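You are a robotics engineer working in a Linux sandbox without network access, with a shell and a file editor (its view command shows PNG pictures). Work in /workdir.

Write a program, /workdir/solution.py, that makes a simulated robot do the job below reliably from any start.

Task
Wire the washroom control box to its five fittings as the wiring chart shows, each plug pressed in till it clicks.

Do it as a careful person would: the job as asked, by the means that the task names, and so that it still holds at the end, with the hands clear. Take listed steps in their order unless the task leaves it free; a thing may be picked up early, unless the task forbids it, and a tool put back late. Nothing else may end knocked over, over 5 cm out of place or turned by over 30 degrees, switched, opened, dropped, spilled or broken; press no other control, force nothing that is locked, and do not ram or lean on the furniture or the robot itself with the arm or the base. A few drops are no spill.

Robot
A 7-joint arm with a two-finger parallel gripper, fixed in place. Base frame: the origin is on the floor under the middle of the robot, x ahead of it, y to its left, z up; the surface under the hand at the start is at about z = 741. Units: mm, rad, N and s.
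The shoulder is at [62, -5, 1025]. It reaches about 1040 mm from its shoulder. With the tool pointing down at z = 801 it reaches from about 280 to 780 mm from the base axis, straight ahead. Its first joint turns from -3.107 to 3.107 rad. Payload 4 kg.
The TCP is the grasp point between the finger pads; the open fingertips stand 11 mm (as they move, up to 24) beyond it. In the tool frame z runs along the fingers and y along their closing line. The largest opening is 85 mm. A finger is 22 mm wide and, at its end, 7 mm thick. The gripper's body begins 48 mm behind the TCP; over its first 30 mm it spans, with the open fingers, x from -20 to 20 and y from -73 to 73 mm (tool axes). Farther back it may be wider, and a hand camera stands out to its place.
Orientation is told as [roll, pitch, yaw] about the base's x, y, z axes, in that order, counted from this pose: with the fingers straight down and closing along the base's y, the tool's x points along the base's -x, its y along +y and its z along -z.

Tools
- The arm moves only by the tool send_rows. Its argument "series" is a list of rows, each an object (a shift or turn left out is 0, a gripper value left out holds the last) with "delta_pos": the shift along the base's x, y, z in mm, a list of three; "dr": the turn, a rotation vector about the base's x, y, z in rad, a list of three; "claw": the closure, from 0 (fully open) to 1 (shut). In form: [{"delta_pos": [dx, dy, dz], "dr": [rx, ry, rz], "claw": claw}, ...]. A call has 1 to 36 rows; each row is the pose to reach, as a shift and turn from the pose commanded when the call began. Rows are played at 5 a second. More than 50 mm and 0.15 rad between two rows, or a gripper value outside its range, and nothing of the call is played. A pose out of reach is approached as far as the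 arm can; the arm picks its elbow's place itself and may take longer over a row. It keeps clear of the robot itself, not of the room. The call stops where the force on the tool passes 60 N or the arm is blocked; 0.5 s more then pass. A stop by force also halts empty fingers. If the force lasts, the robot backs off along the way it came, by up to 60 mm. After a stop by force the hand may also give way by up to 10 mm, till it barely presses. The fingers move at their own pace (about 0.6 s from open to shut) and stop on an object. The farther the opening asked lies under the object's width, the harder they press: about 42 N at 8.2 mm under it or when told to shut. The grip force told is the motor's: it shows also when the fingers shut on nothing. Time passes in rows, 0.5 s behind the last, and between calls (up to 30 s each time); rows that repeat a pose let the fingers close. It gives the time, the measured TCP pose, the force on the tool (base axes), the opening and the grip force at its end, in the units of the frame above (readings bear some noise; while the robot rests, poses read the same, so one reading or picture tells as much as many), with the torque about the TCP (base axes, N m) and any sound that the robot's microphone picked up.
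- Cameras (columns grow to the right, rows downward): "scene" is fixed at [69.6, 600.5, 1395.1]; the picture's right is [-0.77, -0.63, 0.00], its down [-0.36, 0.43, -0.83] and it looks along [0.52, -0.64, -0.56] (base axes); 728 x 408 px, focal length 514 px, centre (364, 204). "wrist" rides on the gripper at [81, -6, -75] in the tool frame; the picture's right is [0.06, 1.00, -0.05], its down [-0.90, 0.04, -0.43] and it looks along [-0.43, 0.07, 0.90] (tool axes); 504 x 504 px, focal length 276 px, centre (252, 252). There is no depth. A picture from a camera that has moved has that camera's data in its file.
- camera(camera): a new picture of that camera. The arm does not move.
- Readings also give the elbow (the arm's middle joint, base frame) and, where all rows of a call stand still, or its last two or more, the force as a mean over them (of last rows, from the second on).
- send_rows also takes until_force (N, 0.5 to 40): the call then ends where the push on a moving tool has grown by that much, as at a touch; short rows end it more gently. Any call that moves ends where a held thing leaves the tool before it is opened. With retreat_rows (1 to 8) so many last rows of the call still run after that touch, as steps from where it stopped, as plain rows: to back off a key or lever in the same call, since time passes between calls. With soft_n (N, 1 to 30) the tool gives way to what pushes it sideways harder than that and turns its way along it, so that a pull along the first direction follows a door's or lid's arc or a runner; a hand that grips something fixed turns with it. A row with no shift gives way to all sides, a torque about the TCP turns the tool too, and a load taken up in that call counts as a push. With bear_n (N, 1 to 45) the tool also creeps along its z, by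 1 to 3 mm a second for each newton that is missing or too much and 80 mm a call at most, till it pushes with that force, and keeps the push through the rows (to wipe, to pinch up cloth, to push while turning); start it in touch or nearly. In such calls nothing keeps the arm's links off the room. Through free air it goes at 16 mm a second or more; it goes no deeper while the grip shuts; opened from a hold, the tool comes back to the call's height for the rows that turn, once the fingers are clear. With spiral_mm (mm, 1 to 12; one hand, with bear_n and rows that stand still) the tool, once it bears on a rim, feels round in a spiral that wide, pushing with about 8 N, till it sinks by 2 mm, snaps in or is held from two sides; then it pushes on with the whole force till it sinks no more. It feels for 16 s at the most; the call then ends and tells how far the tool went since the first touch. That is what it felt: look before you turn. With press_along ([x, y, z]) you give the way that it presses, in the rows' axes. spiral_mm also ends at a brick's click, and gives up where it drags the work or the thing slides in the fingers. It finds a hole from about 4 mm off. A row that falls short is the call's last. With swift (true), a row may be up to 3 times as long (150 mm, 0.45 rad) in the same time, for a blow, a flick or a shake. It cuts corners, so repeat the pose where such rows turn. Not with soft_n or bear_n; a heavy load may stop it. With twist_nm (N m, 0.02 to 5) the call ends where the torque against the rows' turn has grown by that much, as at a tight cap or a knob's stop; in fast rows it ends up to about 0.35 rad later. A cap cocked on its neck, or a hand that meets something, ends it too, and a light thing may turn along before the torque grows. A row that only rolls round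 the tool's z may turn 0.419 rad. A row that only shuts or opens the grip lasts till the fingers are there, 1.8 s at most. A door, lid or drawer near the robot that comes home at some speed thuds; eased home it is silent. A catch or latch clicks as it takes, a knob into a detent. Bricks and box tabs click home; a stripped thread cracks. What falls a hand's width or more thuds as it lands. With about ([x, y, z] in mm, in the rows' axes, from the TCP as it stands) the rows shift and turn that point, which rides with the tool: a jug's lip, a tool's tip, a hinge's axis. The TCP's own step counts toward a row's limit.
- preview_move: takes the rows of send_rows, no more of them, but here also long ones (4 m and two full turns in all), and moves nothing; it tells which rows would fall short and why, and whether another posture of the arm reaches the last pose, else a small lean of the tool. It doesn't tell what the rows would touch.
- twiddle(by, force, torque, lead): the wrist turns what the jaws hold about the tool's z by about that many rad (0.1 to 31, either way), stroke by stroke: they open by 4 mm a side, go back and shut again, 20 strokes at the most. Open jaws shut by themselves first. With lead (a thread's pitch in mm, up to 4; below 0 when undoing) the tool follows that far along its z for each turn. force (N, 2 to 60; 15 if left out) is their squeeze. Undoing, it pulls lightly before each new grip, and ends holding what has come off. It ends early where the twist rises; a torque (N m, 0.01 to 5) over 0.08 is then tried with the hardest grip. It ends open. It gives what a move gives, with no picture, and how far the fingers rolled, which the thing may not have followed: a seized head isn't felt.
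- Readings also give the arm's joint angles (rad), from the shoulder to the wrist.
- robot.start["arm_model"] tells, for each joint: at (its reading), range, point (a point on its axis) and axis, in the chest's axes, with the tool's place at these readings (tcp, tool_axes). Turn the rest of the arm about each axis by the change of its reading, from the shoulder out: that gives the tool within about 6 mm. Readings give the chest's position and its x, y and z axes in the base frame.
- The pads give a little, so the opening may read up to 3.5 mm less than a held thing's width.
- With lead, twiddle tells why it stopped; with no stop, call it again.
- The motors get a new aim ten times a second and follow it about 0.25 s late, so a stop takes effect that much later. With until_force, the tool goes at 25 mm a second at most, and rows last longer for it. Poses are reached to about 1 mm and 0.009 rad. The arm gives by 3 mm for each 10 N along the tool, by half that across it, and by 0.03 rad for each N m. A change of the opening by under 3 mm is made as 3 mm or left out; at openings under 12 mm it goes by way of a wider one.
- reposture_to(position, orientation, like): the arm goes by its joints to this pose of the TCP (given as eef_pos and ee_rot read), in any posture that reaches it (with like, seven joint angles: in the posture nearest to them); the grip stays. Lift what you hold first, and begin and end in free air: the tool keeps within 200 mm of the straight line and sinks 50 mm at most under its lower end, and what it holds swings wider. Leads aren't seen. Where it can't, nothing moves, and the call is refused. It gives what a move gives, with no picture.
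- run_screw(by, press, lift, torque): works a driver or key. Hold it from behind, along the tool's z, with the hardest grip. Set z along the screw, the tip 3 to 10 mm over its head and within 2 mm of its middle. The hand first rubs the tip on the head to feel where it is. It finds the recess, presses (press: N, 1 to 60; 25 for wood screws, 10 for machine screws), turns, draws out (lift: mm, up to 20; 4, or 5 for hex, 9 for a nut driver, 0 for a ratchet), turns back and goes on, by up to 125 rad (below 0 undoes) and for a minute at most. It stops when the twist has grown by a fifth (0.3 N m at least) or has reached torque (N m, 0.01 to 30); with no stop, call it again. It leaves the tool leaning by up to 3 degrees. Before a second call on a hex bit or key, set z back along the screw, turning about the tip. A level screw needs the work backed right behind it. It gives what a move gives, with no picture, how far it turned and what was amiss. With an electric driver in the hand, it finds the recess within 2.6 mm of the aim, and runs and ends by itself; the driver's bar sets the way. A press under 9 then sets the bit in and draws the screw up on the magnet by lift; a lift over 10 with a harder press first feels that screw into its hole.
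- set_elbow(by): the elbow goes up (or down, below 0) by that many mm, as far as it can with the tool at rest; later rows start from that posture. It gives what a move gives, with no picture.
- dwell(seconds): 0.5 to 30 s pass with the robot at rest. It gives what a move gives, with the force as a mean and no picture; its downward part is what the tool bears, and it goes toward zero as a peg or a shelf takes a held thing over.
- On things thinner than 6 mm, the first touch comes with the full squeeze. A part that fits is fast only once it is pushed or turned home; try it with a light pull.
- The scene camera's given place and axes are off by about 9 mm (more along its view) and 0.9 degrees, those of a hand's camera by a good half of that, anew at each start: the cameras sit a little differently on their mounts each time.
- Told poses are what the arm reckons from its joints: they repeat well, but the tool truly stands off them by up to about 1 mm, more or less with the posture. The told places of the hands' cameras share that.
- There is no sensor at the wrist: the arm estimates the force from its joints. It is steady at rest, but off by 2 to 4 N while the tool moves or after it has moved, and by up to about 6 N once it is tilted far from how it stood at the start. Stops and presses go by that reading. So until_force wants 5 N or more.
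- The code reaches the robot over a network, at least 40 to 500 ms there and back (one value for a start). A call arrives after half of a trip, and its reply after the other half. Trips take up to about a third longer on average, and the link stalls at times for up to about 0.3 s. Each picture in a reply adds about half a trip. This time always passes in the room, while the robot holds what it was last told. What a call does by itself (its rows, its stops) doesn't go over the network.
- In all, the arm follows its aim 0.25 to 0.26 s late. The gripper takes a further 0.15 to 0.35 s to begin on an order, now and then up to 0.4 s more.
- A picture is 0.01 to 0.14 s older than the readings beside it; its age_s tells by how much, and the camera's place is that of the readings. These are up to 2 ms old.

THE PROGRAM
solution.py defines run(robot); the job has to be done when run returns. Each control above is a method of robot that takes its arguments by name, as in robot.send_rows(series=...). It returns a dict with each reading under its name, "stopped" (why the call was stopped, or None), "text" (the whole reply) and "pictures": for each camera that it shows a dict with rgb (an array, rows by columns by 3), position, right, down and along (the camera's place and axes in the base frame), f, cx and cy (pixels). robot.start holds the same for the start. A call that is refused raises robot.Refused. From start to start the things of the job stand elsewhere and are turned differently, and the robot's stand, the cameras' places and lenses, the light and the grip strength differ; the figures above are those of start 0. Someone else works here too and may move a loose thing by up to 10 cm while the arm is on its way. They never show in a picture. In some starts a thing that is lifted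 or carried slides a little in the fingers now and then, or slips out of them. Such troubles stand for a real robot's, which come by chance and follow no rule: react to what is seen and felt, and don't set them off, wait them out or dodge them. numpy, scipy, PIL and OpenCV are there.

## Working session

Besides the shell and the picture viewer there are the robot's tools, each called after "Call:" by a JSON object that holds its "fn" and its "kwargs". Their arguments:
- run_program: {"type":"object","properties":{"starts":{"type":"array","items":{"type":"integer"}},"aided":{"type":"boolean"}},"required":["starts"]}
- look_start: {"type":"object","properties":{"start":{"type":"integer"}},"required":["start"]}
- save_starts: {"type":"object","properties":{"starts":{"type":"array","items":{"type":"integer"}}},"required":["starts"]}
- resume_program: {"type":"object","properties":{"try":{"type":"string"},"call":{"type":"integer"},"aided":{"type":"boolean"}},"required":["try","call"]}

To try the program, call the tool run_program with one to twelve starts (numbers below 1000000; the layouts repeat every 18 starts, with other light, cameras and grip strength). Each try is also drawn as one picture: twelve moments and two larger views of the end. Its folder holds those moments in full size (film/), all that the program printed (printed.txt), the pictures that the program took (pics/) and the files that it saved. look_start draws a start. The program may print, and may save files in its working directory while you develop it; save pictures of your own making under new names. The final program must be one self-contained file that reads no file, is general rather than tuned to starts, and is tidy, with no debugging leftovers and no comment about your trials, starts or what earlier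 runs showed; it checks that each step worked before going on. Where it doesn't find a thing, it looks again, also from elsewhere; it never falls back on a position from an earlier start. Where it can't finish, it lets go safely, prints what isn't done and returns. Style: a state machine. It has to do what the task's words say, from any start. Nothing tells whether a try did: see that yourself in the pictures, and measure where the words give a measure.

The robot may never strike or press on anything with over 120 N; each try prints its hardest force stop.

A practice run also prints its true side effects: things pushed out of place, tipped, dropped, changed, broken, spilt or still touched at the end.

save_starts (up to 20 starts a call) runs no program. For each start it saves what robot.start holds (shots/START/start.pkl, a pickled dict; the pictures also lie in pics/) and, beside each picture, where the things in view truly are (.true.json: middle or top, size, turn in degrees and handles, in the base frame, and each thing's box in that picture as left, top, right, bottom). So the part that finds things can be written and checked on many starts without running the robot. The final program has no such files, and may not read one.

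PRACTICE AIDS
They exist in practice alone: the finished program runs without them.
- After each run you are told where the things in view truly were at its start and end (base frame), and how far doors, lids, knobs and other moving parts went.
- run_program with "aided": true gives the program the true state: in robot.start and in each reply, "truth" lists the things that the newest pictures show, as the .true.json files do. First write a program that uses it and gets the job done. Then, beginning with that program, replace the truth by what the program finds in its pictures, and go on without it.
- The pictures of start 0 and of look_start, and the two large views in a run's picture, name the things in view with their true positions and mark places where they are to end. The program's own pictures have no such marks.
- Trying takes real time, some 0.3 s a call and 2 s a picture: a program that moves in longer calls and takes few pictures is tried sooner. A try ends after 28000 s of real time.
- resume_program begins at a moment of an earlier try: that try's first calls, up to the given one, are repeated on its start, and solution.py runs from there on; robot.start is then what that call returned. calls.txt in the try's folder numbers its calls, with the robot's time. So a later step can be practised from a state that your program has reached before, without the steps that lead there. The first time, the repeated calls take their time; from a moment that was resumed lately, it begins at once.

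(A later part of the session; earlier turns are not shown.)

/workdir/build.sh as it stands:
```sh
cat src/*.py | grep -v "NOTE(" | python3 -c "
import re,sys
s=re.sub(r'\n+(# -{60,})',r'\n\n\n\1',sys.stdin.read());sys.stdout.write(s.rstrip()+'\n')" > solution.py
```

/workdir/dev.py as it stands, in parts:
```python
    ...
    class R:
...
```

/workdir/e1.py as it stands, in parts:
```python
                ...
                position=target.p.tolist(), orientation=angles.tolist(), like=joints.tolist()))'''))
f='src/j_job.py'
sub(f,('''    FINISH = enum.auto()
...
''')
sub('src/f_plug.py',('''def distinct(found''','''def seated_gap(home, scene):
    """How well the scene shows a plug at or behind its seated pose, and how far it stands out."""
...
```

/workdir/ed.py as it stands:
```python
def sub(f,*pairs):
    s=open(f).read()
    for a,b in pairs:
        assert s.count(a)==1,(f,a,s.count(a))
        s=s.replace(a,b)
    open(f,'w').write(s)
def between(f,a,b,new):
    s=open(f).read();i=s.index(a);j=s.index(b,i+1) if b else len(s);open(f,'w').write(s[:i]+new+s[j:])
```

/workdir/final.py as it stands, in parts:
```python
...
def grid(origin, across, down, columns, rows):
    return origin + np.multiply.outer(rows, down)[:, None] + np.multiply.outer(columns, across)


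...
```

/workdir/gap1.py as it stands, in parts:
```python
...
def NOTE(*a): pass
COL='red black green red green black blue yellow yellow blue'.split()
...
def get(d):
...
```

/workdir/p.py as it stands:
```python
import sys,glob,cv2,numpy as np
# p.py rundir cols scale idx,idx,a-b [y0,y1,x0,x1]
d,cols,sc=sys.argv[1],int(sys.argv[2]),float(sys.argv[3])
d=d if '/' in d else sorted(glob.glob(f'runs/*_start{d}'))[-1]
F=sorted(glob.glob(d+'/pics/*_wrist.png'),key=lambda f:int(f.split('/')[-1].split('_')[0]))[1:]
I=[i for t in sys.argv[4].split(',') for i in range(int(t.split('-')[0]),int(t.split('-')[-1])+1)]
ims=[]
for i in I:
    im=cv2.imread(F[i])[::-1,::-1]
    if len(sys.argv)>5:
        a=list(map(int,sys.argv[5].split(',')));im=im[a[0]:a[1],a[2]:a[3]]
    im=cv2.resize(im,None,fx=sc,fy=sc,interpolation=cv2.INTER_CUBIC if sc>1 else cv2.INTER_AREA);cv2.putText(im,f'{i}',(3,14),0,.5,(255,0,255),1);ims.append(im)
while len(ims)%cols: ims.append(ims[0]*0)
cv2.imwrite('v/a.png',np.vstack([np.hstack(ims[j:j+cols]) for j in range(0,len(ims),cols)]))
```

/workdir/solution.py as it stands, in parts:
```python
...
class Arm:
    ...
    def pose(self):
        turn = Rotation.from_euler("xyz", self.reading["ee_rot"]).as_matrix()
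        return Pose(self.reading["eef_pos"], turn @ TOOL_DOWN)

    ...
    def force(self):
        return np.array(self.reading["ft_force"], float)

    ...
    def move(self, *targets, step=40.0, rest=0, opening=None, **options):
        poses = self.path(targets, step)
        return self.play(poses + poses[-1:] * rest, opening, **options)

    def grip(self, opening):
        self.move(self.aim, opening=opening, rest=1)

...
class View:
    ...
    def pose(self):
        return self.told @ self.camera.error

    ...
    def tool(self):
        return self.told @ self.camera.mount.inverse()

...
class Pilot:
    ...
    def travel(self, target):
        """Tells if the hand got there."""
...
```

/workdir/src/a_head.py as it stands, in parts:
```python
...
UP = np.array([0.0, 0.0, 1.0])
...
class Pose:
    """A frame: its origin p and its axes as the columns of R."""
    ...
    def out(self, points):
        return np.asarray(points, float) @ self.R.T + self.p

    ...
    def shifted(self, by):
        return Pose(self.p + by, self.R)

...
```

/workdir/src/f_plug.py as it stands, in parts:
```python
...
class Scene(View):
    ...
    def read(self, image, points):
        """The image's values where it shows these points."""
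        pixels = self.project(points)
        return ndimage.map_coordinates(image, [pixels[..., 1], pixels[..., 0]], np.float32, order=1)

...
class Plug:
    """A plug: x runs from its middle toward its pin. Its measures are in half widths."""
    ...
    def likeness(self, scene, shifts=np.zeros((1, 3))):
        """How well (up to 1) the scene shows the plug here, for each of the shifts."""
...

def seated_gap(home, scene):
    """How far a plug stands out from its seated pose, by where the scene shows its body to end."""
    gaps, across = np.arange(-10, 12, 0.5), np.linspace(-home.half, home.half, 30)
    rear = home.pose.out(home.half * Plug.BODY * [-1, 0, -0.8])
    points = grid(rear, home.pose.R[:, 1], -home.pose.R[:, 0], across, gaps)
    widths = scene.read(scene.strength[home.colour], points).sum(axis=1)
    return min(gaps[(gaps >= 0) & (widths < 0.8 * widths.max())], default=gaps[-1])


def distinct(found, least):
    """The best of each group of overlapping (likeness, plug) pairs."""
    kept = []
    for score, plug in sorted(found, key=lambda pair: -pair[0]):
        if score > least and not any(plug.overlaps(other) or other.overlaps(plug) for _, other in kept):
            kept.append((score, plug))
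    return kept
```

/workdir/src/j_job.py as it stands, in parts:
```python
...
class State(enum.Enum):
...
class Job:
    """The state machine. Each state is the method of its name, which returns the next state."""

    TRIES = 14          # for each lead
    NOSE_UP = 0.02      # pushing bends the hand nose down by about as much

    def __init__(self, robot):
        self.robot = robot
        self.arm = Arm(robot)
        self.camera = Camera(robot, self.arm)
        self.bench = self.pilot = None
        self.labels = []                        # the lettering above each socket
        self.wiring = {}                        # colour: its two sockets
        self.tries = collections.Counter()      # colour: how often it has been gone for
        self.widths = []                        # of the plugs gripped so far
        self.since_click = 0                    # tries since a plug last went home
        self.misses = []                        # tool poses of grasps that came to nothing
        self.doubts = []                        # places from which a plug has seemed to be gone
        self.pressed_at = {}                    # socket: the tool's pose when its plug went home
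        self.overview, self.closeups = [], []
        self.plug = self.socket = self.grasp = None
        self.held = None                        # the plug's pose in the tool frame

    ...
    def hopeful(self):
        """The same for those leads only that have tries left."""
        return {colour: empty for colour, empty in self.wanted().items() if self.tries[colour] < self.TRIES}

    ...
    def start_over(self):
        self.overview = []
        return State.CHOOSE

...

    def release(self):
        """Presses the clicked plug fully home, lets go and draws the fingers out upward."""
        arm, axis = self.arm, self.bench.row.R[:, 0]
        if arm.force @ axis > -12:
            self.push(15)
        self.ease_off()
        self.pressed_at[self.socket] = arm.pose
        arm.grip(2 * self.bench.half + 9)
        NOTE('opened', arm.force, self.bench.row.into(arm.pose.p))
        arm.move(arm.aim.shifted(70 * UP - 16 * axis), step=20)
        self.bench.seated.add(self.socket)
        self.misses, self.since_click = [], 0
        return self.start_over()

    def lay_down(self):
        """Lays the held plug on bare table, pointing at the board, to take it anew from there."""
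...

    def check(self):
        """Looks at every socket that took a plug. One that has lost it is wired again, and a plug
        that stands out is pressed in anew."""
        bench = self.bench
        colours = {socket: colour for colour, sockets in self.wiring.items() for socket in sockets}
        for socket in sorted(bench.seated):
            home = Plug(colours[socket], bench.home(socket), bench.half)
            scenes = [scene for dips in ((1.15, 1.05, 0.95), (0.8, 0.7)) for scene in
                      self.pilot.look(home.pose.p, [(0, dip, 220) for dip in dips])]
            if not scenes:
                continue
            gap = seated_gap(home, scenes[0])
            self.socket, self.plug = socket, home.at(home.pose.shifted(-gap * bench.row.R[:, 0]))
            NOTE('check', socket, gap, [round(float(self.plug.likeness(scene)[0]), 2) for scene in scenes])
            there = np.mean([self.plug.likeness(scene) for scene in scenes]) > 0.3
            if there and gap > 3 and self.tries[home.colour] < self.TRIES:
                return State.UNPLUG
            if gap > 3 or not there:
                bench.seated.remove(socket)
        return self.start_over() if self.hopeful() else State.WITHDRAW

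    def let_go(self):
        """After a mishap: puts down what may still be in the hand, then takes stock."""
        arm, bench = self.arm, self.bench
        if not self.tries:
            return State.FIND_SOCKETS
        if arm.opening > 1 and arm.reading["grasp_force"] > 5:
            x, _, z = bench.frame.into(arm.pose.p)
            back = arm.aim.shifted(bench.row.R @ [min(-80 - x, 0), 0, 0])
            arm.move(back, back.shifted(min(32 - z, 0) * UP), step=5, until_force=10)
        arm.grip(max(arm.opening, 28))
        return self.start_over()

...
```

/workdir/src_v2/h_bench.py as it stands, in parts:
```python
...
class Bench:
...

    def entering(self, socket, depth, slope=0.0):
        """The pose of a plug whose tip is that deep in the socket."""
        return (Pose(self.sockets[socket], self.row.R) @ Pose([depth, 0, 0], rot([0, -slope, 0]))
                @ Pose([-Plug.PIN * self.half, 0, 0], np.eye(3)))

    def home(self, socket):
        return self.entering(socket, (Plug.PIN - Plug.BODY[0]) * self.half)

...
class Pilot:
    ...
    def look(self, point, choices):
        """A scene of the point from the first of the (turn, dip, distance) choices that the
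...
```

View /workdir/v/a.png

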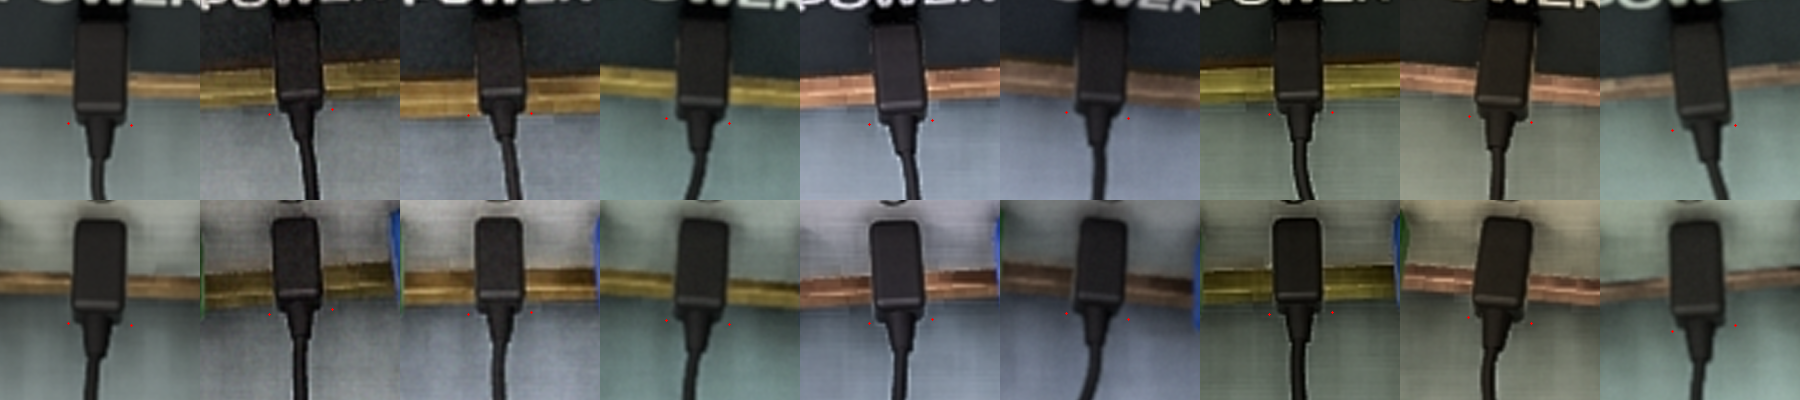

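```bash
cd /workdir; python3 - <<'E'
from ed import *
between('src/f_plug.py','def seated_gap','def distinct','''def standing_out(colour, mouth, scene):
    """How far a plug's body stands out from the mouth of its socket: to where it first narrows sharply."""
    lengths = np.arange(20, 42, 0.1)
    points = mouth.out(grid(-6 * UP, [0, 1, 0], [-1, 0, 0], np.arange(-7.5, 8, 0.5), lengths))
    widths = scene.read(scene.strength[colour], points).sum(axis=1)
    narrowing = -ndimage.gaussian_filter1d(widths, 10, order=1, mode="nearest")
    peaks = narrowing == ndimage.maximum_filter1d(narrowing, 31)
    return lengths[np.argmax(peaks & (narrowing > 0.6 * narrowing.max()))]


''')
sub('src/h_bench.py',
('''    def entering(self, socket, depth, slope=0.0):
''','''    def mouth(self, socket):
        return Pose(self.sockets[socket], self.row.R)

    def entering(self, socket, depth, slope=0.0):
'''),
('''        return (Pose(self.sockets[socket], self.row.R) @ Pose([depth''','''        return (self.mouth(socket) @ Pose([depth'''))
sub('src/j_job.py',
('''        self.overview, self.closeups = [], []
        self.plug =''','''        self.stood_out = {}                     # socket: how far its plug's body stood out then
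        self.overview, self.closeups = [], []
        self.plug ='''),
('''    def release(self):
        """Presses the clicked plug fully home, lets go and draws the fingers out upward."""
''','''    def look_at_socket(self, dips=(1.15, 1.05, 0.95)):
        return self.pilot.look(self.bench.mouth(self.socket).out([-13, 0, 0]), [(0, dip, 220) for dip in dips])

    def release(self):
        """Presses the clicked plug fully home, lets go, draws the fingers out and notes how the plug sits."""
'''),
('''        self.misses, self.since_click = [], 0
        return''','''        self.misses, self.since_click = [], 0
        for scene in self.look_at_socket():
            self.stood_out[self.socket] = standing_out(self.plug.colour, self.bench.mouth(self.socket), scene)
        return'''))
between('src/j_job.py','    def check(self):','    def let_go','''    def come_out(self, colour, scene):
        """How far the plug has come out of its socket since it was pressed home."""
        usual = np.median(list(self.stood_out.values()))
        then = np.clip(self.stood_out.get(self.socket, usual), usual - 0.5, usual + 0.5)
        NOTE('stood', round(usual, 1), round(self.stood_out.get(self.socket, usual) - usual, 1))
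        return standing_out(colour, self.bench.mouth(self.socket), scene) - then

    def check(self):
        """Looks at every socket that took a plug. One that has lost it is wired again, and a plug
        that has been tugged part way out is pressed in anew."""
        bench = self.bench
        colours = {socket: colour for colour, sockets in self.wiring.items() for socket in sockets}
        for socket in sorted(bench.seated):
            self.socket, colour = socket, colours[socket]
            steep = self.look_at_socket()
            scenes = steep + self.look_at_socket((0.8, 0.7))
            if not scenes:
                continue
            gap = max(self.come_out(colour, *steep), 0.0) if steep and self.stood_out else 0.0
            self.plug = Plug(colour, bench.home(socket).shifted(-gap * bench.row.R[:, 0]), bench.half)
            NOTE('check', socket, round(gap, 1), [round(float(self.plug.likeness(scene)[0]), 2) for scene in scenes])
            there = np.mean([self.plug.likeness(scene) for scene in scenes]) > 0.3
            if there and gap > self.LOOSE and self.tries[colour] < self.TRIES:
                return State.UNPLUG
            if gap > self.LOOSE or not there:
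                bench.seated.remove(socket)
        return self.start_over() if self.hopeful() else State.WITHDRAW

''')
sub('src/j_job.py',('''by about as much
''','''by about as much
    LOOSE = 0.95        # a plug that has come out by more is no longer home
'''))
E
cat > gap3.py <<'E'
from gap1 import *
np.set_printoptions(precision=1)
for d in sorted(glob.glob('runs/024_*')):
    b,V=scenes(d);o=np.array([standing_out(COL[k],b.mouth(k),V[2*k]) for k in range(10)]);print(d[-6:],round(np.median(o),1),o-np.median(o))
E
python3 gap3.py; cat exp8.py
```

```text
600012 28.4 [ 0.1 -7.  -0.1  0.1  0.  -7.6  0.   0.2  0.1 -0.1]
611101 24.1 [ 0.   0.5 -0.1  0.  -0.1  0.4  0.   0.2  0.3  0. ]
622208 24.9 [-0.1 -0.2 -0.1 -0.1 -0.2  0.1  0.1  0.4  0.4  0.4]
633315 27.3 [ 0.   0.  -0.3 -0.1  0.2  0.3  0.   0.7  0.2 -0.2]
644404 27.5 [ 0.2 -6.7 -0.4 -0.2 -0.1 -0.1  0.2  0.4  0.1  0.2]
655511 25.9 [-0.1 -0.1 -0.5 -0.2 -0.5  0.1  1.6  0.2  0.3  0.4]
666618 25.1 [-0.4  0.  -0.3 -0.2 -0.5  0.1  0.2  0.1  0.   0.3]
677707 27.2 [-0.1 -0.3 -0.5 -0.4  0.1  0.1  0.1  0.5  0.1 -0.5]
688814 28.8 [ 0.1 -6.6 -0.3  0.4 -0.5 -6.8 -0.1  0.4  0.9  0.1]

_Job=Job
class Job(_Job):
    def __init__(self,robot):
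        super().__init__(robot);self.rng=np.random.default_rng(int(robot.start['pictures']['wrist']['rgb'].sum())%100000)
        self.n=0;self.slips=set(self.rng.choice(np.arange(1,36),4,replace=False));self.c=0;self.slides=set(self.rng.choice(10,2,replace=False));self.r=0;self.half_out=self.rng.integers(2,10);self.boom=self.rng.integers(1,10)
    def tow(self,*targets):
        self.n+=1
        if self.n in self.slips:
            P=self.arm.path(targets,step=12);super().tow(*P[:self.rng.integers(len(P)//2,len(P))+1])
            NOTE('INJECT held thing slips at',self.bench.frame.into(self.arm.pose.p))
            self.arm.grip(30);self.arm.grip(0);return False
        return super().tow(*targets)
    def carry(self):
        self.c+=1
        if self.c in self.slides:
            d=self.rng.uniform(-1,1,3)*[5,3,.25];NOTE('INJECT slide',d*[1,1,57])
            self.held=self.held@Pose([d[0],0,d[1]],rot([0,d[2],0]))
        s=super().carry()
        if self.c==self.boom: raise ValueError('injected')
        return s
    def release(self):
        self.r+=1
        if self.r!=self.half_out: return super().release()
        arm,axis=self.arm,self.bench.row.R[:,0]
        self.ease_off();p=self.pressed_at[self.socket]=arm.pose
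        for k in range(8):
            arm.move(arm.aim.shifted(-2*axis))
            if (p.p-arm.pose.p)@axis>4: break
        NOTE('INJECT half out',self.socket,(p.p-arm.pose.p)@axis)
        arm.grip(2*self.bench.half+9);arm.move(arm.aim.shifted(70*UP-16*axis),step=20)
        self.bench.seated.add(self.socket);self.misses,self.since_click=[],0
        return self.start_over()
```

```bash
cd /workdir; python3 - <<'E'
from ed import *
between('src/f_plug.py','def standing_out','def distinct','''def standing_out(colour, mouth, scene):
    """How far a plug's body stands out from the mouth of its socket: to where its shoulders end."""
    lengths, across = np.arange(20, 42, 0.1), np.arange(-7.5, 8, 0.5)
    points = mouth.out(grid(-6 * UP, [0, 1, 0], [-1, 0, 0], across, lengths))
    shoulders = scene.read(scene.strength[colour], points) @ np.abs(across)
    return lengths[np.argmin(ndimage.gaussian_filter1d(shoulders, 10, order=1, mode="nearest"))]


''')
E
python3 gap3.py
cat > exp10.py <<'E'

_Job=Job
class Job(_Job):
    """test: tugs two seated plugs out by a little after they were noted"""
    def __init__(self,robot):
        super().__init__(robot);self.rng=np.random.default_rng(int(robot.start['pictures']['wrist']['rgb'].sum())%100000)
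        self.victims={int(self.rng.choice([1,5])),int(self.rng.choice([0,2,3,4,6,7,8,9]))}
    def release(self):
        s=super().release()
        if self.socket in self.victims:
            self.victims.remove(self.socket)
            arm,axis=self.arm,self.bench.row.R[:,0];tool=self.pressed_at[self.socket];above=tool.shifted(70*UP-16*axis)
            arm.grip(2*self.bench.half+12);self.pilot.travel(above);arm.move(tool,step=4,until_force=8);arm.grip(0);p=arm.pose
            for k in range(30):
                arm.move(arm.aim.shifted(-1*axis),rest=1)
                if (p.p-arm.pose.p)@axis>1.5: break
            NOTE('INJECT half out',self.socket,(p.p-arm.pose.p)@axis,arm.force)
            for k in range(12):
                if arm.force@axis<5: break
                arm.move(arm.aim.shifted(0.2*(arm.force@axis)*axis),rest=1)
            NOTE('   left at',(p.p-arm.pose.p)@axis)
            arm.grip(2*self.bench.half+9);arm.move(above,step=20)
        return s
E
cat src/*.py exp10.py dev.py > solution.py
```

```text
600012 28.4 [ 0.   0.  -0.2  0.  -0.2  0.1 -0.2  0.1  0.  -0.2]
611101 24.1 [-0.2  0.5 -0.1 -0.3 -0.2  0.4 -0.1  0.1  0.2  0.1]
622208 24.8 [-0.3 -0.2 -0.1 -0.2 -0.3  0.3  0.1  0.3  0.4  0.4]
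633315 27.2 [ 0.   0.  -0.4 -0.1  0.2  0.3 -0.1  0.6  0.2 -0.2]
644404 27.5 [ 0.1  0.3 -0.6 -0.3 -0.3 -0.2  0.1  0.3 -0.1  0.1]
655511 25.8 [-0.1 -0.2 -0.6 -0.3 -0.6  0.1  1.7  0.2  0.2  0.4]
666618 24.9 [-0.3  0.2 -0.2 -0.2 -0.5  0.3  0.3 -0.1  0.1  0.5]
677707 27.0 [-0.1 -0.2 -0.4 -0.4  0.1  0.1  0.1  0.6  0.1 -0.4]
688814 28.9 [-0.3  0.6 -0.5  0.2 -0.7  0.8 -0.3  0.2  0.7 -0.2]
```

Call:
{"fn": "run_program", "kwargs": {"starts": [655511,688814,611101,45], "aided": true}}

```text
start 655511: the program ran to its end; ended at 1527 s after 635 calls; force stops 0; side effects: none; picture: runs/031_start655511/film.png
truly, at the start (base frame, mm): red lead middle [552.0, 157.0, 748.0]; red plug middle [666.0, 233.0, 752.0], turned -62.0 degrees; red plug middle [654.0, 154.0, 752.0], turned -60.0 degrees; green lead middle [531.0, -201.0, 749.0]; green plug middle [598.0, -181.0, 752.0], turned -115.0 degrees; green plug middle [681.0, -259.0, 752.0], turned -108.0 degrees; black lead middle [490.0, 89.0, 747.0]; black plug middle [608.0, 100.0, 752.0], turned -101.0 degrees; black plug middle [597.0, 37.0, 752.0], turned -100.0 degrees; blue lead middle [523.0, 389.0, 747.0]; blue plug middle [644.0, 410.0, 752.0], turned -97.0 degrees; blue plug middle [627.0, 362.0, 752.0], turned -79.0 degrees; yellow lead middle [497.0, -98.0, 747.0]; yellow plug middle [570.0, -5.0, 752.0], turned -63.0 degrees; yellow plug middle [616.0, -72.0, 752.0], turned -50.0 degrees
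truly, at the end (base frame, mm): red lead middle [594.0, 253.0, 771.0]; red plug middle [697.0, 111.0, 791.0], turned -87.0 degrees; red plug middle [679.0, 394.0, 791.0], turned 94.0 degrees; green lead middle [607.0, 111.0, 771.0]; green plug middle [699.0, 75.0, 791.0], turned -86.0 degrees; green plug middle [692.0, 195.0, 791.0], turned -86.0 degrees; black lead middle [601.0, 181.0, 770.0]; black plug middle [701.0, 40.0, 791.0], turned -87.0 degrees; black plug middle [685.0, 294.0, 791.0], turned 94.0 degrees; blue lead middle [616.0, -139.0, 770.0]; blue plug middle [718.0, -218.0, 791.0], turned 93.0 degrees; blue plug middle [704.0, 4.0, 791.0], turned -86.0 degrees; yellow lead middle [611.0, -71.0, 770.0]; yellow plug middle [711.0, -115.0, 791.0], turned -86.0 degrees; yellow plug middle [706.0, -32.0, 791.0], turned -86.0 degrees

start 688814: the program ran to its end; ended at 1833 s after 710 calls; force stops 0; side effects: none; picture: runs/031_start688814/film.png
truly, at the start (base frame, mm): red lead middle [452.0, 293.0, 752.0]; red plug middle [537.0, 242.0, 754.0], turned -140.0 degrees; red plug middle [525.0, 201.0, 754.0], turned -127.0 degrees; green lead middle [543.0, -365.0, 749.0]; green plug middle [661.0, -309.0, 754.0], turned -89.0 degrees; green plug middle [654.0, -386.0, 754.0], turned -68.0 degrees; black lead middle [511.0, -2.0, 749.0]; black plug middle [584.0, 60.0, 754.0], turned -50.0 degrees; black plug middle [656.0, 3.0, 754.0], turned -88.0 degrees; blue lead middle [515.0, 398.0, 749.0]; blue plug middle [641.0, 405.0, 754.0], turned -57.0 degrees; blue plug middle [595.0, 363.0, 754.0], turned -63.0 degrees; yellow lead middle [528.0, -125.0, 749.0]; yellow plug middle [633.0, -28.0, 754.0], turned -61.0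 degrees; yellow plug middle [647.0, -153.0, 754.0], turned -86.0 degrees
truly, at the end (base frame, mm): red lead middle [574.0, 234.0, 765.0]; red plug middle [653.0, 377.0, 795.0], turned -84.0 degrees; red plug middle [677.0, 102.0, 795.0], turned -86.0 degrees; green lead middle [565.0, 122.0, 791.0]; green plug middle [680.0, 63.0, 796.0], turned -85.0 degrees; green plug middle [670.0, 179.0, 796.0], turned -179.0 degrees; black lead middle [576.0, 128.0, 768.0]; black plug middle [684.0, 24.0, 795.0], turned 95.0 degrees; black plug middle [661.0, 277.0, 795.0], turned -84.0 degrees; blue lead middle [596.0, -153.0, 772.0]; blue plug middle [706.0, -233.0, 796.0], turned 94.0 degrees; blue plug middle [687.0, -15.0, 796.0], turned -85.0 degrees; yellow lead middle [599.0, -114.0, 771.0]; yellow plug middle [697.0, -131.0, 796.0], turned -85.0 degrees; yellow plug middle [690.0, -54.0, 795.0], turned -85.0 degrees

start 611101: the program ran to its end; ended at 1580 s after 658 calls; force stops 0; side effects: none; picture: runs/031_start611101/film.png
truly, at the start (base frame, mm): red lead middle [461.0, 127.0, 748.0]; red plug middle [558.0, 193.0, 752.0], turned -79.0 degrees; red plug middle [577.0, 116.0, 752.0], turned -47.0 degrees; green lead middle [484.0, -177.0, 747.0]; green plug middle [594.0, -208.0, 752.0], turned -115.0 degrees; green plug middle [560.0, -271.0, 752.0], turned -109.0 degrees; black lead middle [557.0, 95.0, 747.0]; black plug middle [680.0, 104.0, 752.0], turned -99.0 degrees; black plug middle [655.0, 83.0, 752.0], turned -85.0 degrees; blue lead middle [503.0, 369.0, 747.0]; blue plug middle [567.0, 439.0, 752.0], turned -79.0 degrees; blue plug middle [661.0, 327.0, 752.0], turned -105.0 degrees; yellow lead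 middle [489.0, -177.0, 752.0]; yellow plug middle [561.0, -85.0, 752.0], turned -55.0 degrees; yellow plug middle [625.0, -159.0, 752.0], turned -66.0 degrees
truly, at the end (base frame, mm): red lead middle [622.0, 248.0, 764.0]; red plug middle [728.0, 379.0, 790.0], turned -94.0 degrees; red plug middle [702.0, 94.0, 790.0], turned -95.0 degrees; green lead middle [592.0, 119.0, 778.0]; green plug middle [699.0, 60.0, 790.0], turned 85.0 degrees; green plug middle [710.0, 181.0, 790.0], turned -95.0 degrees; black lead middle [610.0, 160.0, 760.0]; black plug middle [719.0, 280.0, 790.0], turned -95.0 degrees; black plug middle [696.0, 26.0, 790.0], turned -96.0 degrees; blue lead middle [578.0, -104.0, 763.0]; blue plug middle [693.0, -9.0, 790.0], turned -94.0 degrees; blue plug middle [673.0, -231.0, 790.0], turned -95.0 degrees; yellow lead middle [592.0, -83.0, 767.0]; yellow plug middle [682.0, -128.0, 790.0], turned -96.0 degrees; yellow plug middle [690.0, -43.0, 790.0], turned -95.0 degrees

start 45: the program ran to its end; ended at 1468 s after 637 calls; force stops 0; side effects: none; picture: runs/031_start45/film.png
truly, at the start (base frame, mm): red lead middle [524.0, 366.0, 752.0]; red plug middle [652.0, 361.0, 755.0], turned -90.0 degrees; red plug middle [609.0, 291.0, 755.0], turned -114.0 degrees; green lead middle [411.0, -126.0, 751.0]; green plug middle [526.0, -119.0, 755.0], turned -101.0 degrees; green plug middle [519.0, -135.0, 755.0], turned -86.0 degrees; black lead middle [534.0, 155.0, 751.0]; black plug middle [629.0, 138.0, 755.0], turned -130.0 degrees; black plug middle [630.0, 50.0, 755.0], turned -126.0 degrees; blue lead middle [467.0, 458.0, 751.0]; blue plug middle [547.0, 460.0, 755.0], turned -101.0 degrees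; blue plug middle [593.0, 417.0, 756.0], turned -128.0 degrees; yellow lead middle [511.0, -35.0, 751.0]; yellow plug middle [634.0, -44.0, 755.0], turned -97.0 degrees; yellow plug middle [607.0, -87.0, 755.0], turned -95.0 degrees
truly, at the end (base frame, mm): red lead middle [622.0, 292.0, 775.0]; red plug middle [725.0, 438.0, 795.0], turned -92.0 degrees; red plug middle [714.0, 154.0, 794.0], turned -93.0 degrees; green lead middle [612.0, 199.0, 782.0]; green plug middle [712.0, 119.0, 794.0], turned 88.0 degrees; green plug middle [717.0, 240.0, 794.0], turned -92.0 degrees; black lead middle [618.0, 198.0, 773.0]; black plug middle [711.0, 84.0, 794.0], turned 88.0 degrees; black plug middle [721.0, 338.0, 794.0], turned -92.0 degrees; blue lead middle [608.0, -85.0, 778.0]; blue plug middle [701.0, -174.0, 794.0], turned 87.0 degrees; blue plug middle [709.0, 49.0, 794.0], turned -92.0 degrees; yellow lead middle [610.0, -34.0, 771.0]; yellow plug middle [705.0, -71.0, 795.0], turned -92.0 degrees; yellow plug middle [708.0, 13.0, 795.0], turned -92.0 degrees
```

```bash
cd /workdir; python3 dg.py 031; for d in runs/031_*; do echo $d; grep -hE "INJECT|left at" $d/out.txt | tr -s ' ' | tr '\n' ';'; echo; grep -hE ": check|check>" $d/out.txt | awk '/: check/{printf "%s:%s ",$3,$4} /check>/{print $5}'; done
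```

```text
031_start45 1468s  bla5#18:Hs+s+<half> gre4#34:LHs+sp+ yel7#62:Hs+ yel8#72:s+ blu6#82:Hsp+<half> blu9#92:sp+ red3#102:Hs+ red0#112:s+ CHECKPOP?Us+ CHECKPOP?Usp+ CHECK
031_start611101 1580s  yel7#18:Hsp+sp+ bla5#34:HTHUD^s+ bla1#44:s+<half> red3#54:Hs+<half> red0#64:sp+ gre4#74:Hs+xLs+ blu6#110:Hsp+ blu9#120:sp+ CHECKPOP?Us+ CHECKPOP?Us+ CHECK
031_start655511 1526s  bla5#18:Hsp+ bla1#24:s+<half> blu6#34:Hs+ blu9#44:s+ red3#54:Hsp+ red0#64:s+ gre4#74:Hs+sp+ yel7#94:Hs+<half>sp+ CHECKPOP?Usp+ CHECKPOP?Usp+ CHECK
031_start688814 1833s  yel7#18:Hs+ yel8#24:s+ bla5#34:HspspspJHsp+POP?<half> CHECKHsp+sp+ blu6#79:Hs+<half> blu9#89:s+ red3#99:Hsp+ red0#109:sp+ gre4#119:Hs+ gre2#129:s+ CHECKPOP?Us+ CHECK
runs/031_start45
 : INJECT half out 5 1.59097192877135 [ 8.6 -1.2 -0.5]; : left at 1.4910481685093036; : INJECT half out 6 3.812719360798951 [16.3 -0.6 0.3]; : left at 3.716699718247544;
0:0.0 1:0.0 2:0.3 3:0.2 4:0.2 5:1.5 check>UNPLUG
0:0.0 1:0.1 2:0.0 3:0.3 4:0.0 5:0.0 6:3.4 check>UNPLUG
0:0.0 1:0.1 2:0.3 3:0.1 4:0.3 5:0.0 6:0.1 7:0.0 8:0.5 9:0.0 check>WITHDRAW
runs/031_start611101
 : INJECT half out 1 2.3812028472642264 [17.4 2.1 2.1]; : left at 2.0914433273424176; : INJECT half out 3 1.8377562005001504 [ 9. -2.2 0.4]; : left at 2.0369412792947093;
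0:0.0 1:1.6 check>UNPLUG
0:0.0 1:0.1 2:0.0 3:2.2 check>UNPLUG
0:0.0 1:0.0 2:0.0 3:0.0 4:0.5 5:0.4 6:0.0 7:0.0 8:0.0 9:0.1 check>WITHDRAW
runs/031_start655511
 : INJECT half out 1 1.989505174747848 [15.7 3.7 1.1]; : left at 1.8897100338180395; : INJECT half out 8 2.4884808793967785 [17.4 -1.6 1.7]; : left at 2.2952882413850304;
0:0.0 1:2.1 check>UNPLUG
0:0.0 1:0.5 2:0.0 3:0.1 4:0.2 5:0.3 6:0.3 7:0.0 8:1.9 check>UNPLUG
0:0.0 1:0.3 2:0.0 3:0.0 4:0.0 5:0.0 6:0.2 7:0.2 8:0.0 9:0.4 check>WITHDRAW
runs/031_start688814
 : INJECT half out 1 11.924581895483442 [ 0. -2.6 2. ]; : left at 11.924581895483442; : INJECT half out 6 1.793243207041905 [16.3 -3.9 2.5]; : left at 1.5939939618150898;
1:0.0 7:0.1 8:0.0 check>CHOOSE
0:0.1 1:0.3 2:0.1 3:0.3 4:0.0 5:0.2 6:1.5 check>UNPLUG
0:0.4 1:0.1 2:0.0 3:0.0 4:0.1 5:0.1 6:0.0 7:0.3 8:0.0 9:0.0 check>WITHDRAW
```

```bash
cd /workdir; grep -n -B8 -A6 thud runs/031_start611101/out.txt | cut -c1-220; echo ------; grep -n -B24 -A16 "insert>LAY_DOWN" runs/031_start688814/out.txt | cut -c1-230
```

```text
42-     : opened [1.1 0.5 0.3] [ -16.6 -104.    20.2]
43-306s #33-34 cpu 0 release>CHOOSE 
44-316s #34-38 cpu 2 choose>INSPECT black->5 [-58.4  18.    7. ] yaw 6 slope 1.0 roll -0
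45-331s #38-41 cpu 1 inspect>PICK [-58.4  17.9   7. ] yaw 5 slope 0.0 roll 0 | true-est [-0.6  0.7  0.7] yaw 5.0 slope 0 GRASP True open 24 at [-1.   0.  -2.4] lean 0.25 turn 0.0
46-344s #41-42 cpu 0 pick>TAKE_UP open 13.9 | true-est [-0.7  0.6  0.7] yaw 5.0 slope 0
47-346s #42-42 cpu 0 take_up>LIFT_CLEAR 
48-374s #42-42 cpu 0 lift_clear>PAY_OUT 
49-     : landing 5 [-130.  200.    0.] 39.0 455.1655640701123
50:     . rows {'until_force': 9} t 383.3 F [ 1.4 -1.5  0.9] open 13.9 thud  
51-403s #42-42 cpu 1 pay_out>CARRY 
52-     : in hand 0.3 [ 0.4 -0.2  0.4] 0.96
53-415s #42-43 cpu 0 carry>INSERT | true-est [-0.6  0.3  0. ] yaw -5.0 slope 1
54-     . rows {'until_force': 7} t 421.4 F [-0.4 -0.1 -0.6] open 13.9 None row 10: the force on the tool c [ 3.1  0.5 -0.8]
55-     . rows {'bear_n': 28} t 431.4 F [ 2.9 -0.6 -2.1] open 13.9 snap row 3: it sank and bears again, [ 9.7 -0.1 -0.6]
56-431s #43-43 cpu 0 insert>RELEASE 
------
47-     : ease [-18.6  -4.3   1.8] [-28.4 220.2  19.8]
48-     : ease [-12.4  -3.2  -0.3] [-28.6 220.2  19.6]
49-     : ease [-7.7 -2.1 -1.8] [-28.7 220.1  19.5]
50-     : ease [-5.3 -1.  -2.7] [-28.7 220.1  19.4]
51-     . rows {'until_force': 7} t 412.3 F [-0.1 -0.7  0. ] open 15.6 None row 8: the force on the tool ch [ 0.2  0.2 -1.9]
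52-     . rows {'bear_n': 28} t 424.0 F [-0.6 -1.3 -0.1] open 15.6 None row 3: it sank and bears again, [ 4.3  0.3 -2.4]
53-     . rows {'until_force': 38} t 427.7 F [-26.3  -7.7   8.8] open 15.6 None  [ 4.5  0.3 -2.9]
54-     : ease [-25.3  -7.7   8.6] [-25.5 219.7  22.8]
55-     : ease [-23.4  -7.9   6.2] [-25.7 219.7  22.5]
56-     : ease [-17.8  -7.    4.7] [-26.1 219.7  22.7]
57-     : ease [-12.9  -5.5   3.5] [-26.2 219.7  22.5]
58-     : ease [-9.3 -4.6  2. ] [-26.3 219.7  22.4]
59-     : ease [-6.5 -3.6  1. ] [-26.5 219.6  22.3]
60-     : ease [-4.7 -3.5  0.3] [-26.6 219.6  22.3]
61-     . rows {'until_force': 7} t 441.4 F [ 0.2 -2.6  0. ] open 15.6 None row 10: the force on the tool c [ 1.8  0.2 -2.3]
62-     . rows {'bear_n': 28} t 458.7 F [-9.9 -1.9  5.8] open 15.6 None  [ 2.2  0.  -2.3]
63-     . rows {'until_force': 38} t 462.5 F [-28.   -6.3   8.7] open 15.6 None  [ 3.9  0.2 -5. ]
64-     : ease [-26.4  -5.8   5.9] [-29.9 220.1  15.1]
65-     : ease [-25.3  -5.5   4.2] [-30.2 220.1  14.8]
66-     : ease [-20.5  -4.3   1.3] [-30.3 220.1  14.5]
67-     : ease [-15.8  -3.3   0. ] [-30.4 220.2  14.4]
68-     : ease [-9.2 -1.9 -3.3] [-30.4 220.1  14.3]
69-     : ease [-6.5 -0.9 -4.2] [-30.5 220.1  14.1]
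70-     : ease [-4.9 -0.7 -4.5] [-30.5 220.1  14.1]
71:474s #43-43 cpu 0 insert>LAY_DOWN 
72-499s #43-47 cpu 1 lay_down>INSPECT black->1 [-95.7 257.4  13.9] yaw 5 slope 1.0 roll 0
73-518s #47-50 cpu 1 inspect>PICK [-90.4 261.2  10. ] yaw 10 slope -9.9 roll 0 | true-est [-1.2  1.3  0.4] yaw 10.0 slope -9 GRASP True open 26 at [-1.  -0.  -2.5] lean 0.08 turn 0.0
74-532s #50-51 cpu 0 pick>TAKE_UP open 16.0 | true-est [-0.3  0.8  0.4] yaw 10.0 slope -9
75-534s #51-51 cpu 0 take_up>LIFT_CLEAR 
76-558s #51-51 cpu 0 lift_clear>PAY_OUT 
77-     : landing 1 [-130.  -40.    0.] -39.0 463.8498832043821
78-587s #51-51 cpu 1 pay_out>CARRY 
79-     : in hand 0.2 [ 0.3 -0.2  0.2] 0.93
80-600s #51-52 cpu 0 carry>INSERT | true-est [-0.3  0.8  0.7] yaw 5.0 slope 5
81-     . rows {'until_force': 7} t 607.8 F [ 0.1 -1.7  0. ] open 15.6 None row 13: the force on the tool c [ 4.9  0.3 -2.2]
82-     . rows {'bear_n': 28} t 625.1 F [-11.7  -0.5   6.7] open 15.6 None  [ 6.3  0.1 -2. ]
83-     . rows {'until_force': 38} t 628.9 F [-28.   -7.5   9.3] open 15.6 snap  [10.5  0.3 -2.2]
84-629s #52-52 cpu 0 insert>RELEASE 
85-     : ease [-27.1  -6.6   7.6] [-21.6 220.1  21.1]
86-     : ease [-24.4  -6.6   6.3] [-21.7 220.1  21. ]
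87-     : ease [-17.3  -5.    4.5] [-21.9 220.1  20.8]
```

```bash
cd /workdir; python3 p.py 611101 4 0.8 35,36,39,41,42,45,46,47
```

```text
(no output)
```

View /workdir/v/a.png

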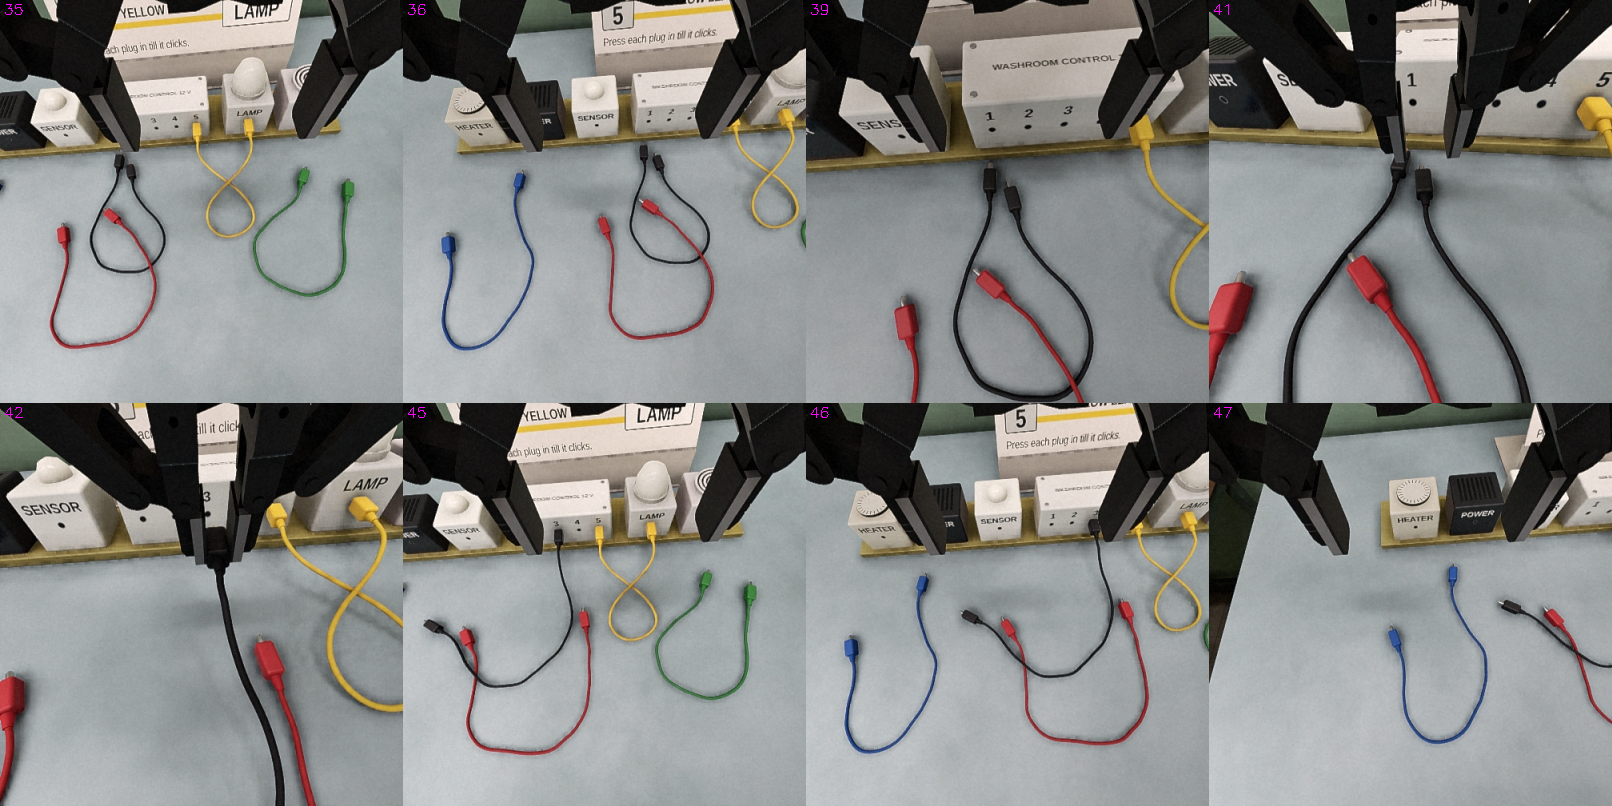

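```bash
cd /workdir; sh build.sh; wc -l solution.py; grep -nE "NOTE|seated_gap|open\(|pickle|truth|print" solution.py; awk 'length>112' solution.py; python3 -c "import solution"; python3 -m pyflakes solution.py 2>&1 | head; diff final_v1.py solution.py; cp solution.py final_v2.py; python3 -c "
import glob
used={int(d.split('start')[1]) for d in glob.glob('runs/*_start*')}
L=[next(n for n in range(b,b+40) if n%18==k and n not in used) for k,b in zip(range(18),range(700100,999999,15731))];print(L)"
```

```text
1673 solution.py
1202:                print(f"{state.name} broke off: {fault!r}")
1666:            print(f"Not done: the {missing} could not be made out, so nothing is wired.")
1668:            print(f"Not done: {len(sockets)} of the {colour} lead's plugs could not be plugged in.")
python3.13: No module named pyflakes
698,704c698,703
< def seated_gap(home, scene):
<     """How far a plug stands out from its seated pose, by where the scene shows its body to end."""
<     gaps, across = np.arange(-10, 12, 0.5), np.linspace(-home.half, home.half, 30)
<     rear = home.pose.out(home.half * Plug.BODY * [-1, 0, -0.8])
<     points = grid(rear, home.pose.R[:, 1], -home.pose.R[:, 0], across, gaps)
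<     widths = scene.read(scene.strength[home.colour], points).sum(axis=1)
<     return min(gaps[(gaps >= 0) & (widths < 0.8 * widths.max())], default=gaps[-1])
---
> def standing_out(colour, mouth, scene):
>     """How far a plug's body stands out from the mouth of its socket: to where its shoulders end."""
>     lengths, across = np.arange(20, 42, 0.1), np.arange(-7.5, 8, 0.5)
>     points = mouth.out(grid(-6 * UP, [0, 1, 0], [-1, 0, 0], across, lengths))
>     shoulders = scene.read(scene.strength[colour], points) @ np.abs(across)
>     return lengths[np.argmin(ndimage.gaussian_filter1d(shoulders, 10, order=1, mode="nearest"))]
834a834,836
>     def mouth(self, socket):
>         return Pose(self.sockets[socket], self.row.R)
> 
837c839
<         return (Pose(self.sockets[socket], self.row.R) @ Pose([depth, 0, 0], rot([0, -slope, 0]))
---
>         return (self.mouth(socket) @ Pose([depth, 0, 0], rot([0, -slope, 0]))
1111a1114,1125
> def overhung(plug, scenes, bench):
>     """How surely (0 to 1) another lead hangs over the plug, where the fingers would catch it."""
>     lattice = list(itertools.product(range(-26, 12, 3), range(-16, 17, 2), range(12, 50, 2)))
>     column = Pose(plug.pose.p, rot(plug.yaw * UP)).out(lattice)
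>     others, taken = [colour for colour in COLOURS if colour != plug.colour], True
>     for scene in sorted(scenes, key=lambda scene: np.linalg.norm(scene.pose.p - plug.pose.p))[:2]:
>         behind = bench.frame.into(scene.on_level(scene.project(column), bench.table))
>         seen = np.array([scene.has(colour, column) > 0.7 for colour in others])
>         taken = taken & seen & scene.shows(column) & (behind[:, 0] < -25)
>     return min(np.sum(taken) / 20, 1.0)
> 
> 
1117c1131,1132
<     given = {plug: screened(plug, bench.seated, bench) + 0.2 * abs(wrap(plug.yaw - bench.yaw))
---
>     given = {plug: screened(plug, bench.seated, bench) + 3 * overhung(plug, scenes, bench)
>              + 0.2 * abs(wrap(plug.yaw - bench.yaw))
1159a1175
>     LOOSE = 0.95        # a plug that has come out by more is no longer home
1173a1190
>         self.stood_out = {}                     # socket: how far its plug's body stood out then
1553a1571,1573
>     def look_at_socket(self, dips=(1.15, 1.05, 0.95)):
>         return self.pilot.look(self.bench.mouth(self.socket).out([-13, 0, 0]), [(0, dip, 220) for dip in dips])
> 
1555c1575
<         """Presses the clicked plug fully home, lets go and draws the fingers out upward."""
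---
>         """Presses the clicked plug fully home, lets go, draws the fingers out and notes how the plug sits."""
1564a1585,1586
>         for scene in self.look_at_socket():
>             self.stood_out[self.socket] = standing_out(self.plug.colour, self.bench.mouth(self.socket), scene)
1596a1619,1624
>     def come_out(self, colour, scene):
>         """How far the plug has come out of its socket since it was pressed home."""
>         usual = np.median(list(self.stood_out.values()))
>         then = np.clip(self.stood_out.get(self.socket, usual), usual - 0.5, usual + 0.5)
>         return standing_out(colour, self.bench.mouth(self.socket), scene) - then
> 
1599c1627
<         that stands out is pressed in anew."""
---
>         that has been tugged part way out is pressed in anew."""
1603,1605c1631,1633
<             home = Plug(colours[socket], bench.home(socket), bench.half)
<             scenes = [scene for dips in ((1.15, 1.05, 0.95), (0.8, 0.7)) for scene in
<                       self.pilot.look(home.pose.p, [(0, dip, 220) for dip in dips])]
---
>             self.socket, colour = socket, colours[socket]
>             steep = self.look_at_socket()
>             scenes = steep + self.look_at_socket((0.8, 0.7))
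1608,1609c1636,1637
<             gap = seated_gap(home, scenes[0])
<             self.socket, self.plug = socket, home.at(home.pose.shifted(-gap * bench.row.R[:, 0]))
---
>             gap = max(self.come_out(colour, *steep), 0.0) if steep and self.stood_out else 0.0
>             self.plug = Plug(colour, bench.home(socket).shifted(-gap * bench.row.R[:, 0]), bench.half)
1611c1639
<             if there and gap > 3 and self.tries[home.colour] < self.TRIES:
---
>             if there and gap > self.LOOSE and self.tries[colour] < self.TRIES:
1613c1641
<             if gap > 3 or not there:
---
>             if gap > self.LOOSE or not there:
[700110, 715843, 731576, 747309, 763024, 778757, 794490, 810223, 825956, 841689, 857422, 873155, 888888, 904603, 920336, 936069, 951802, 967535]
```

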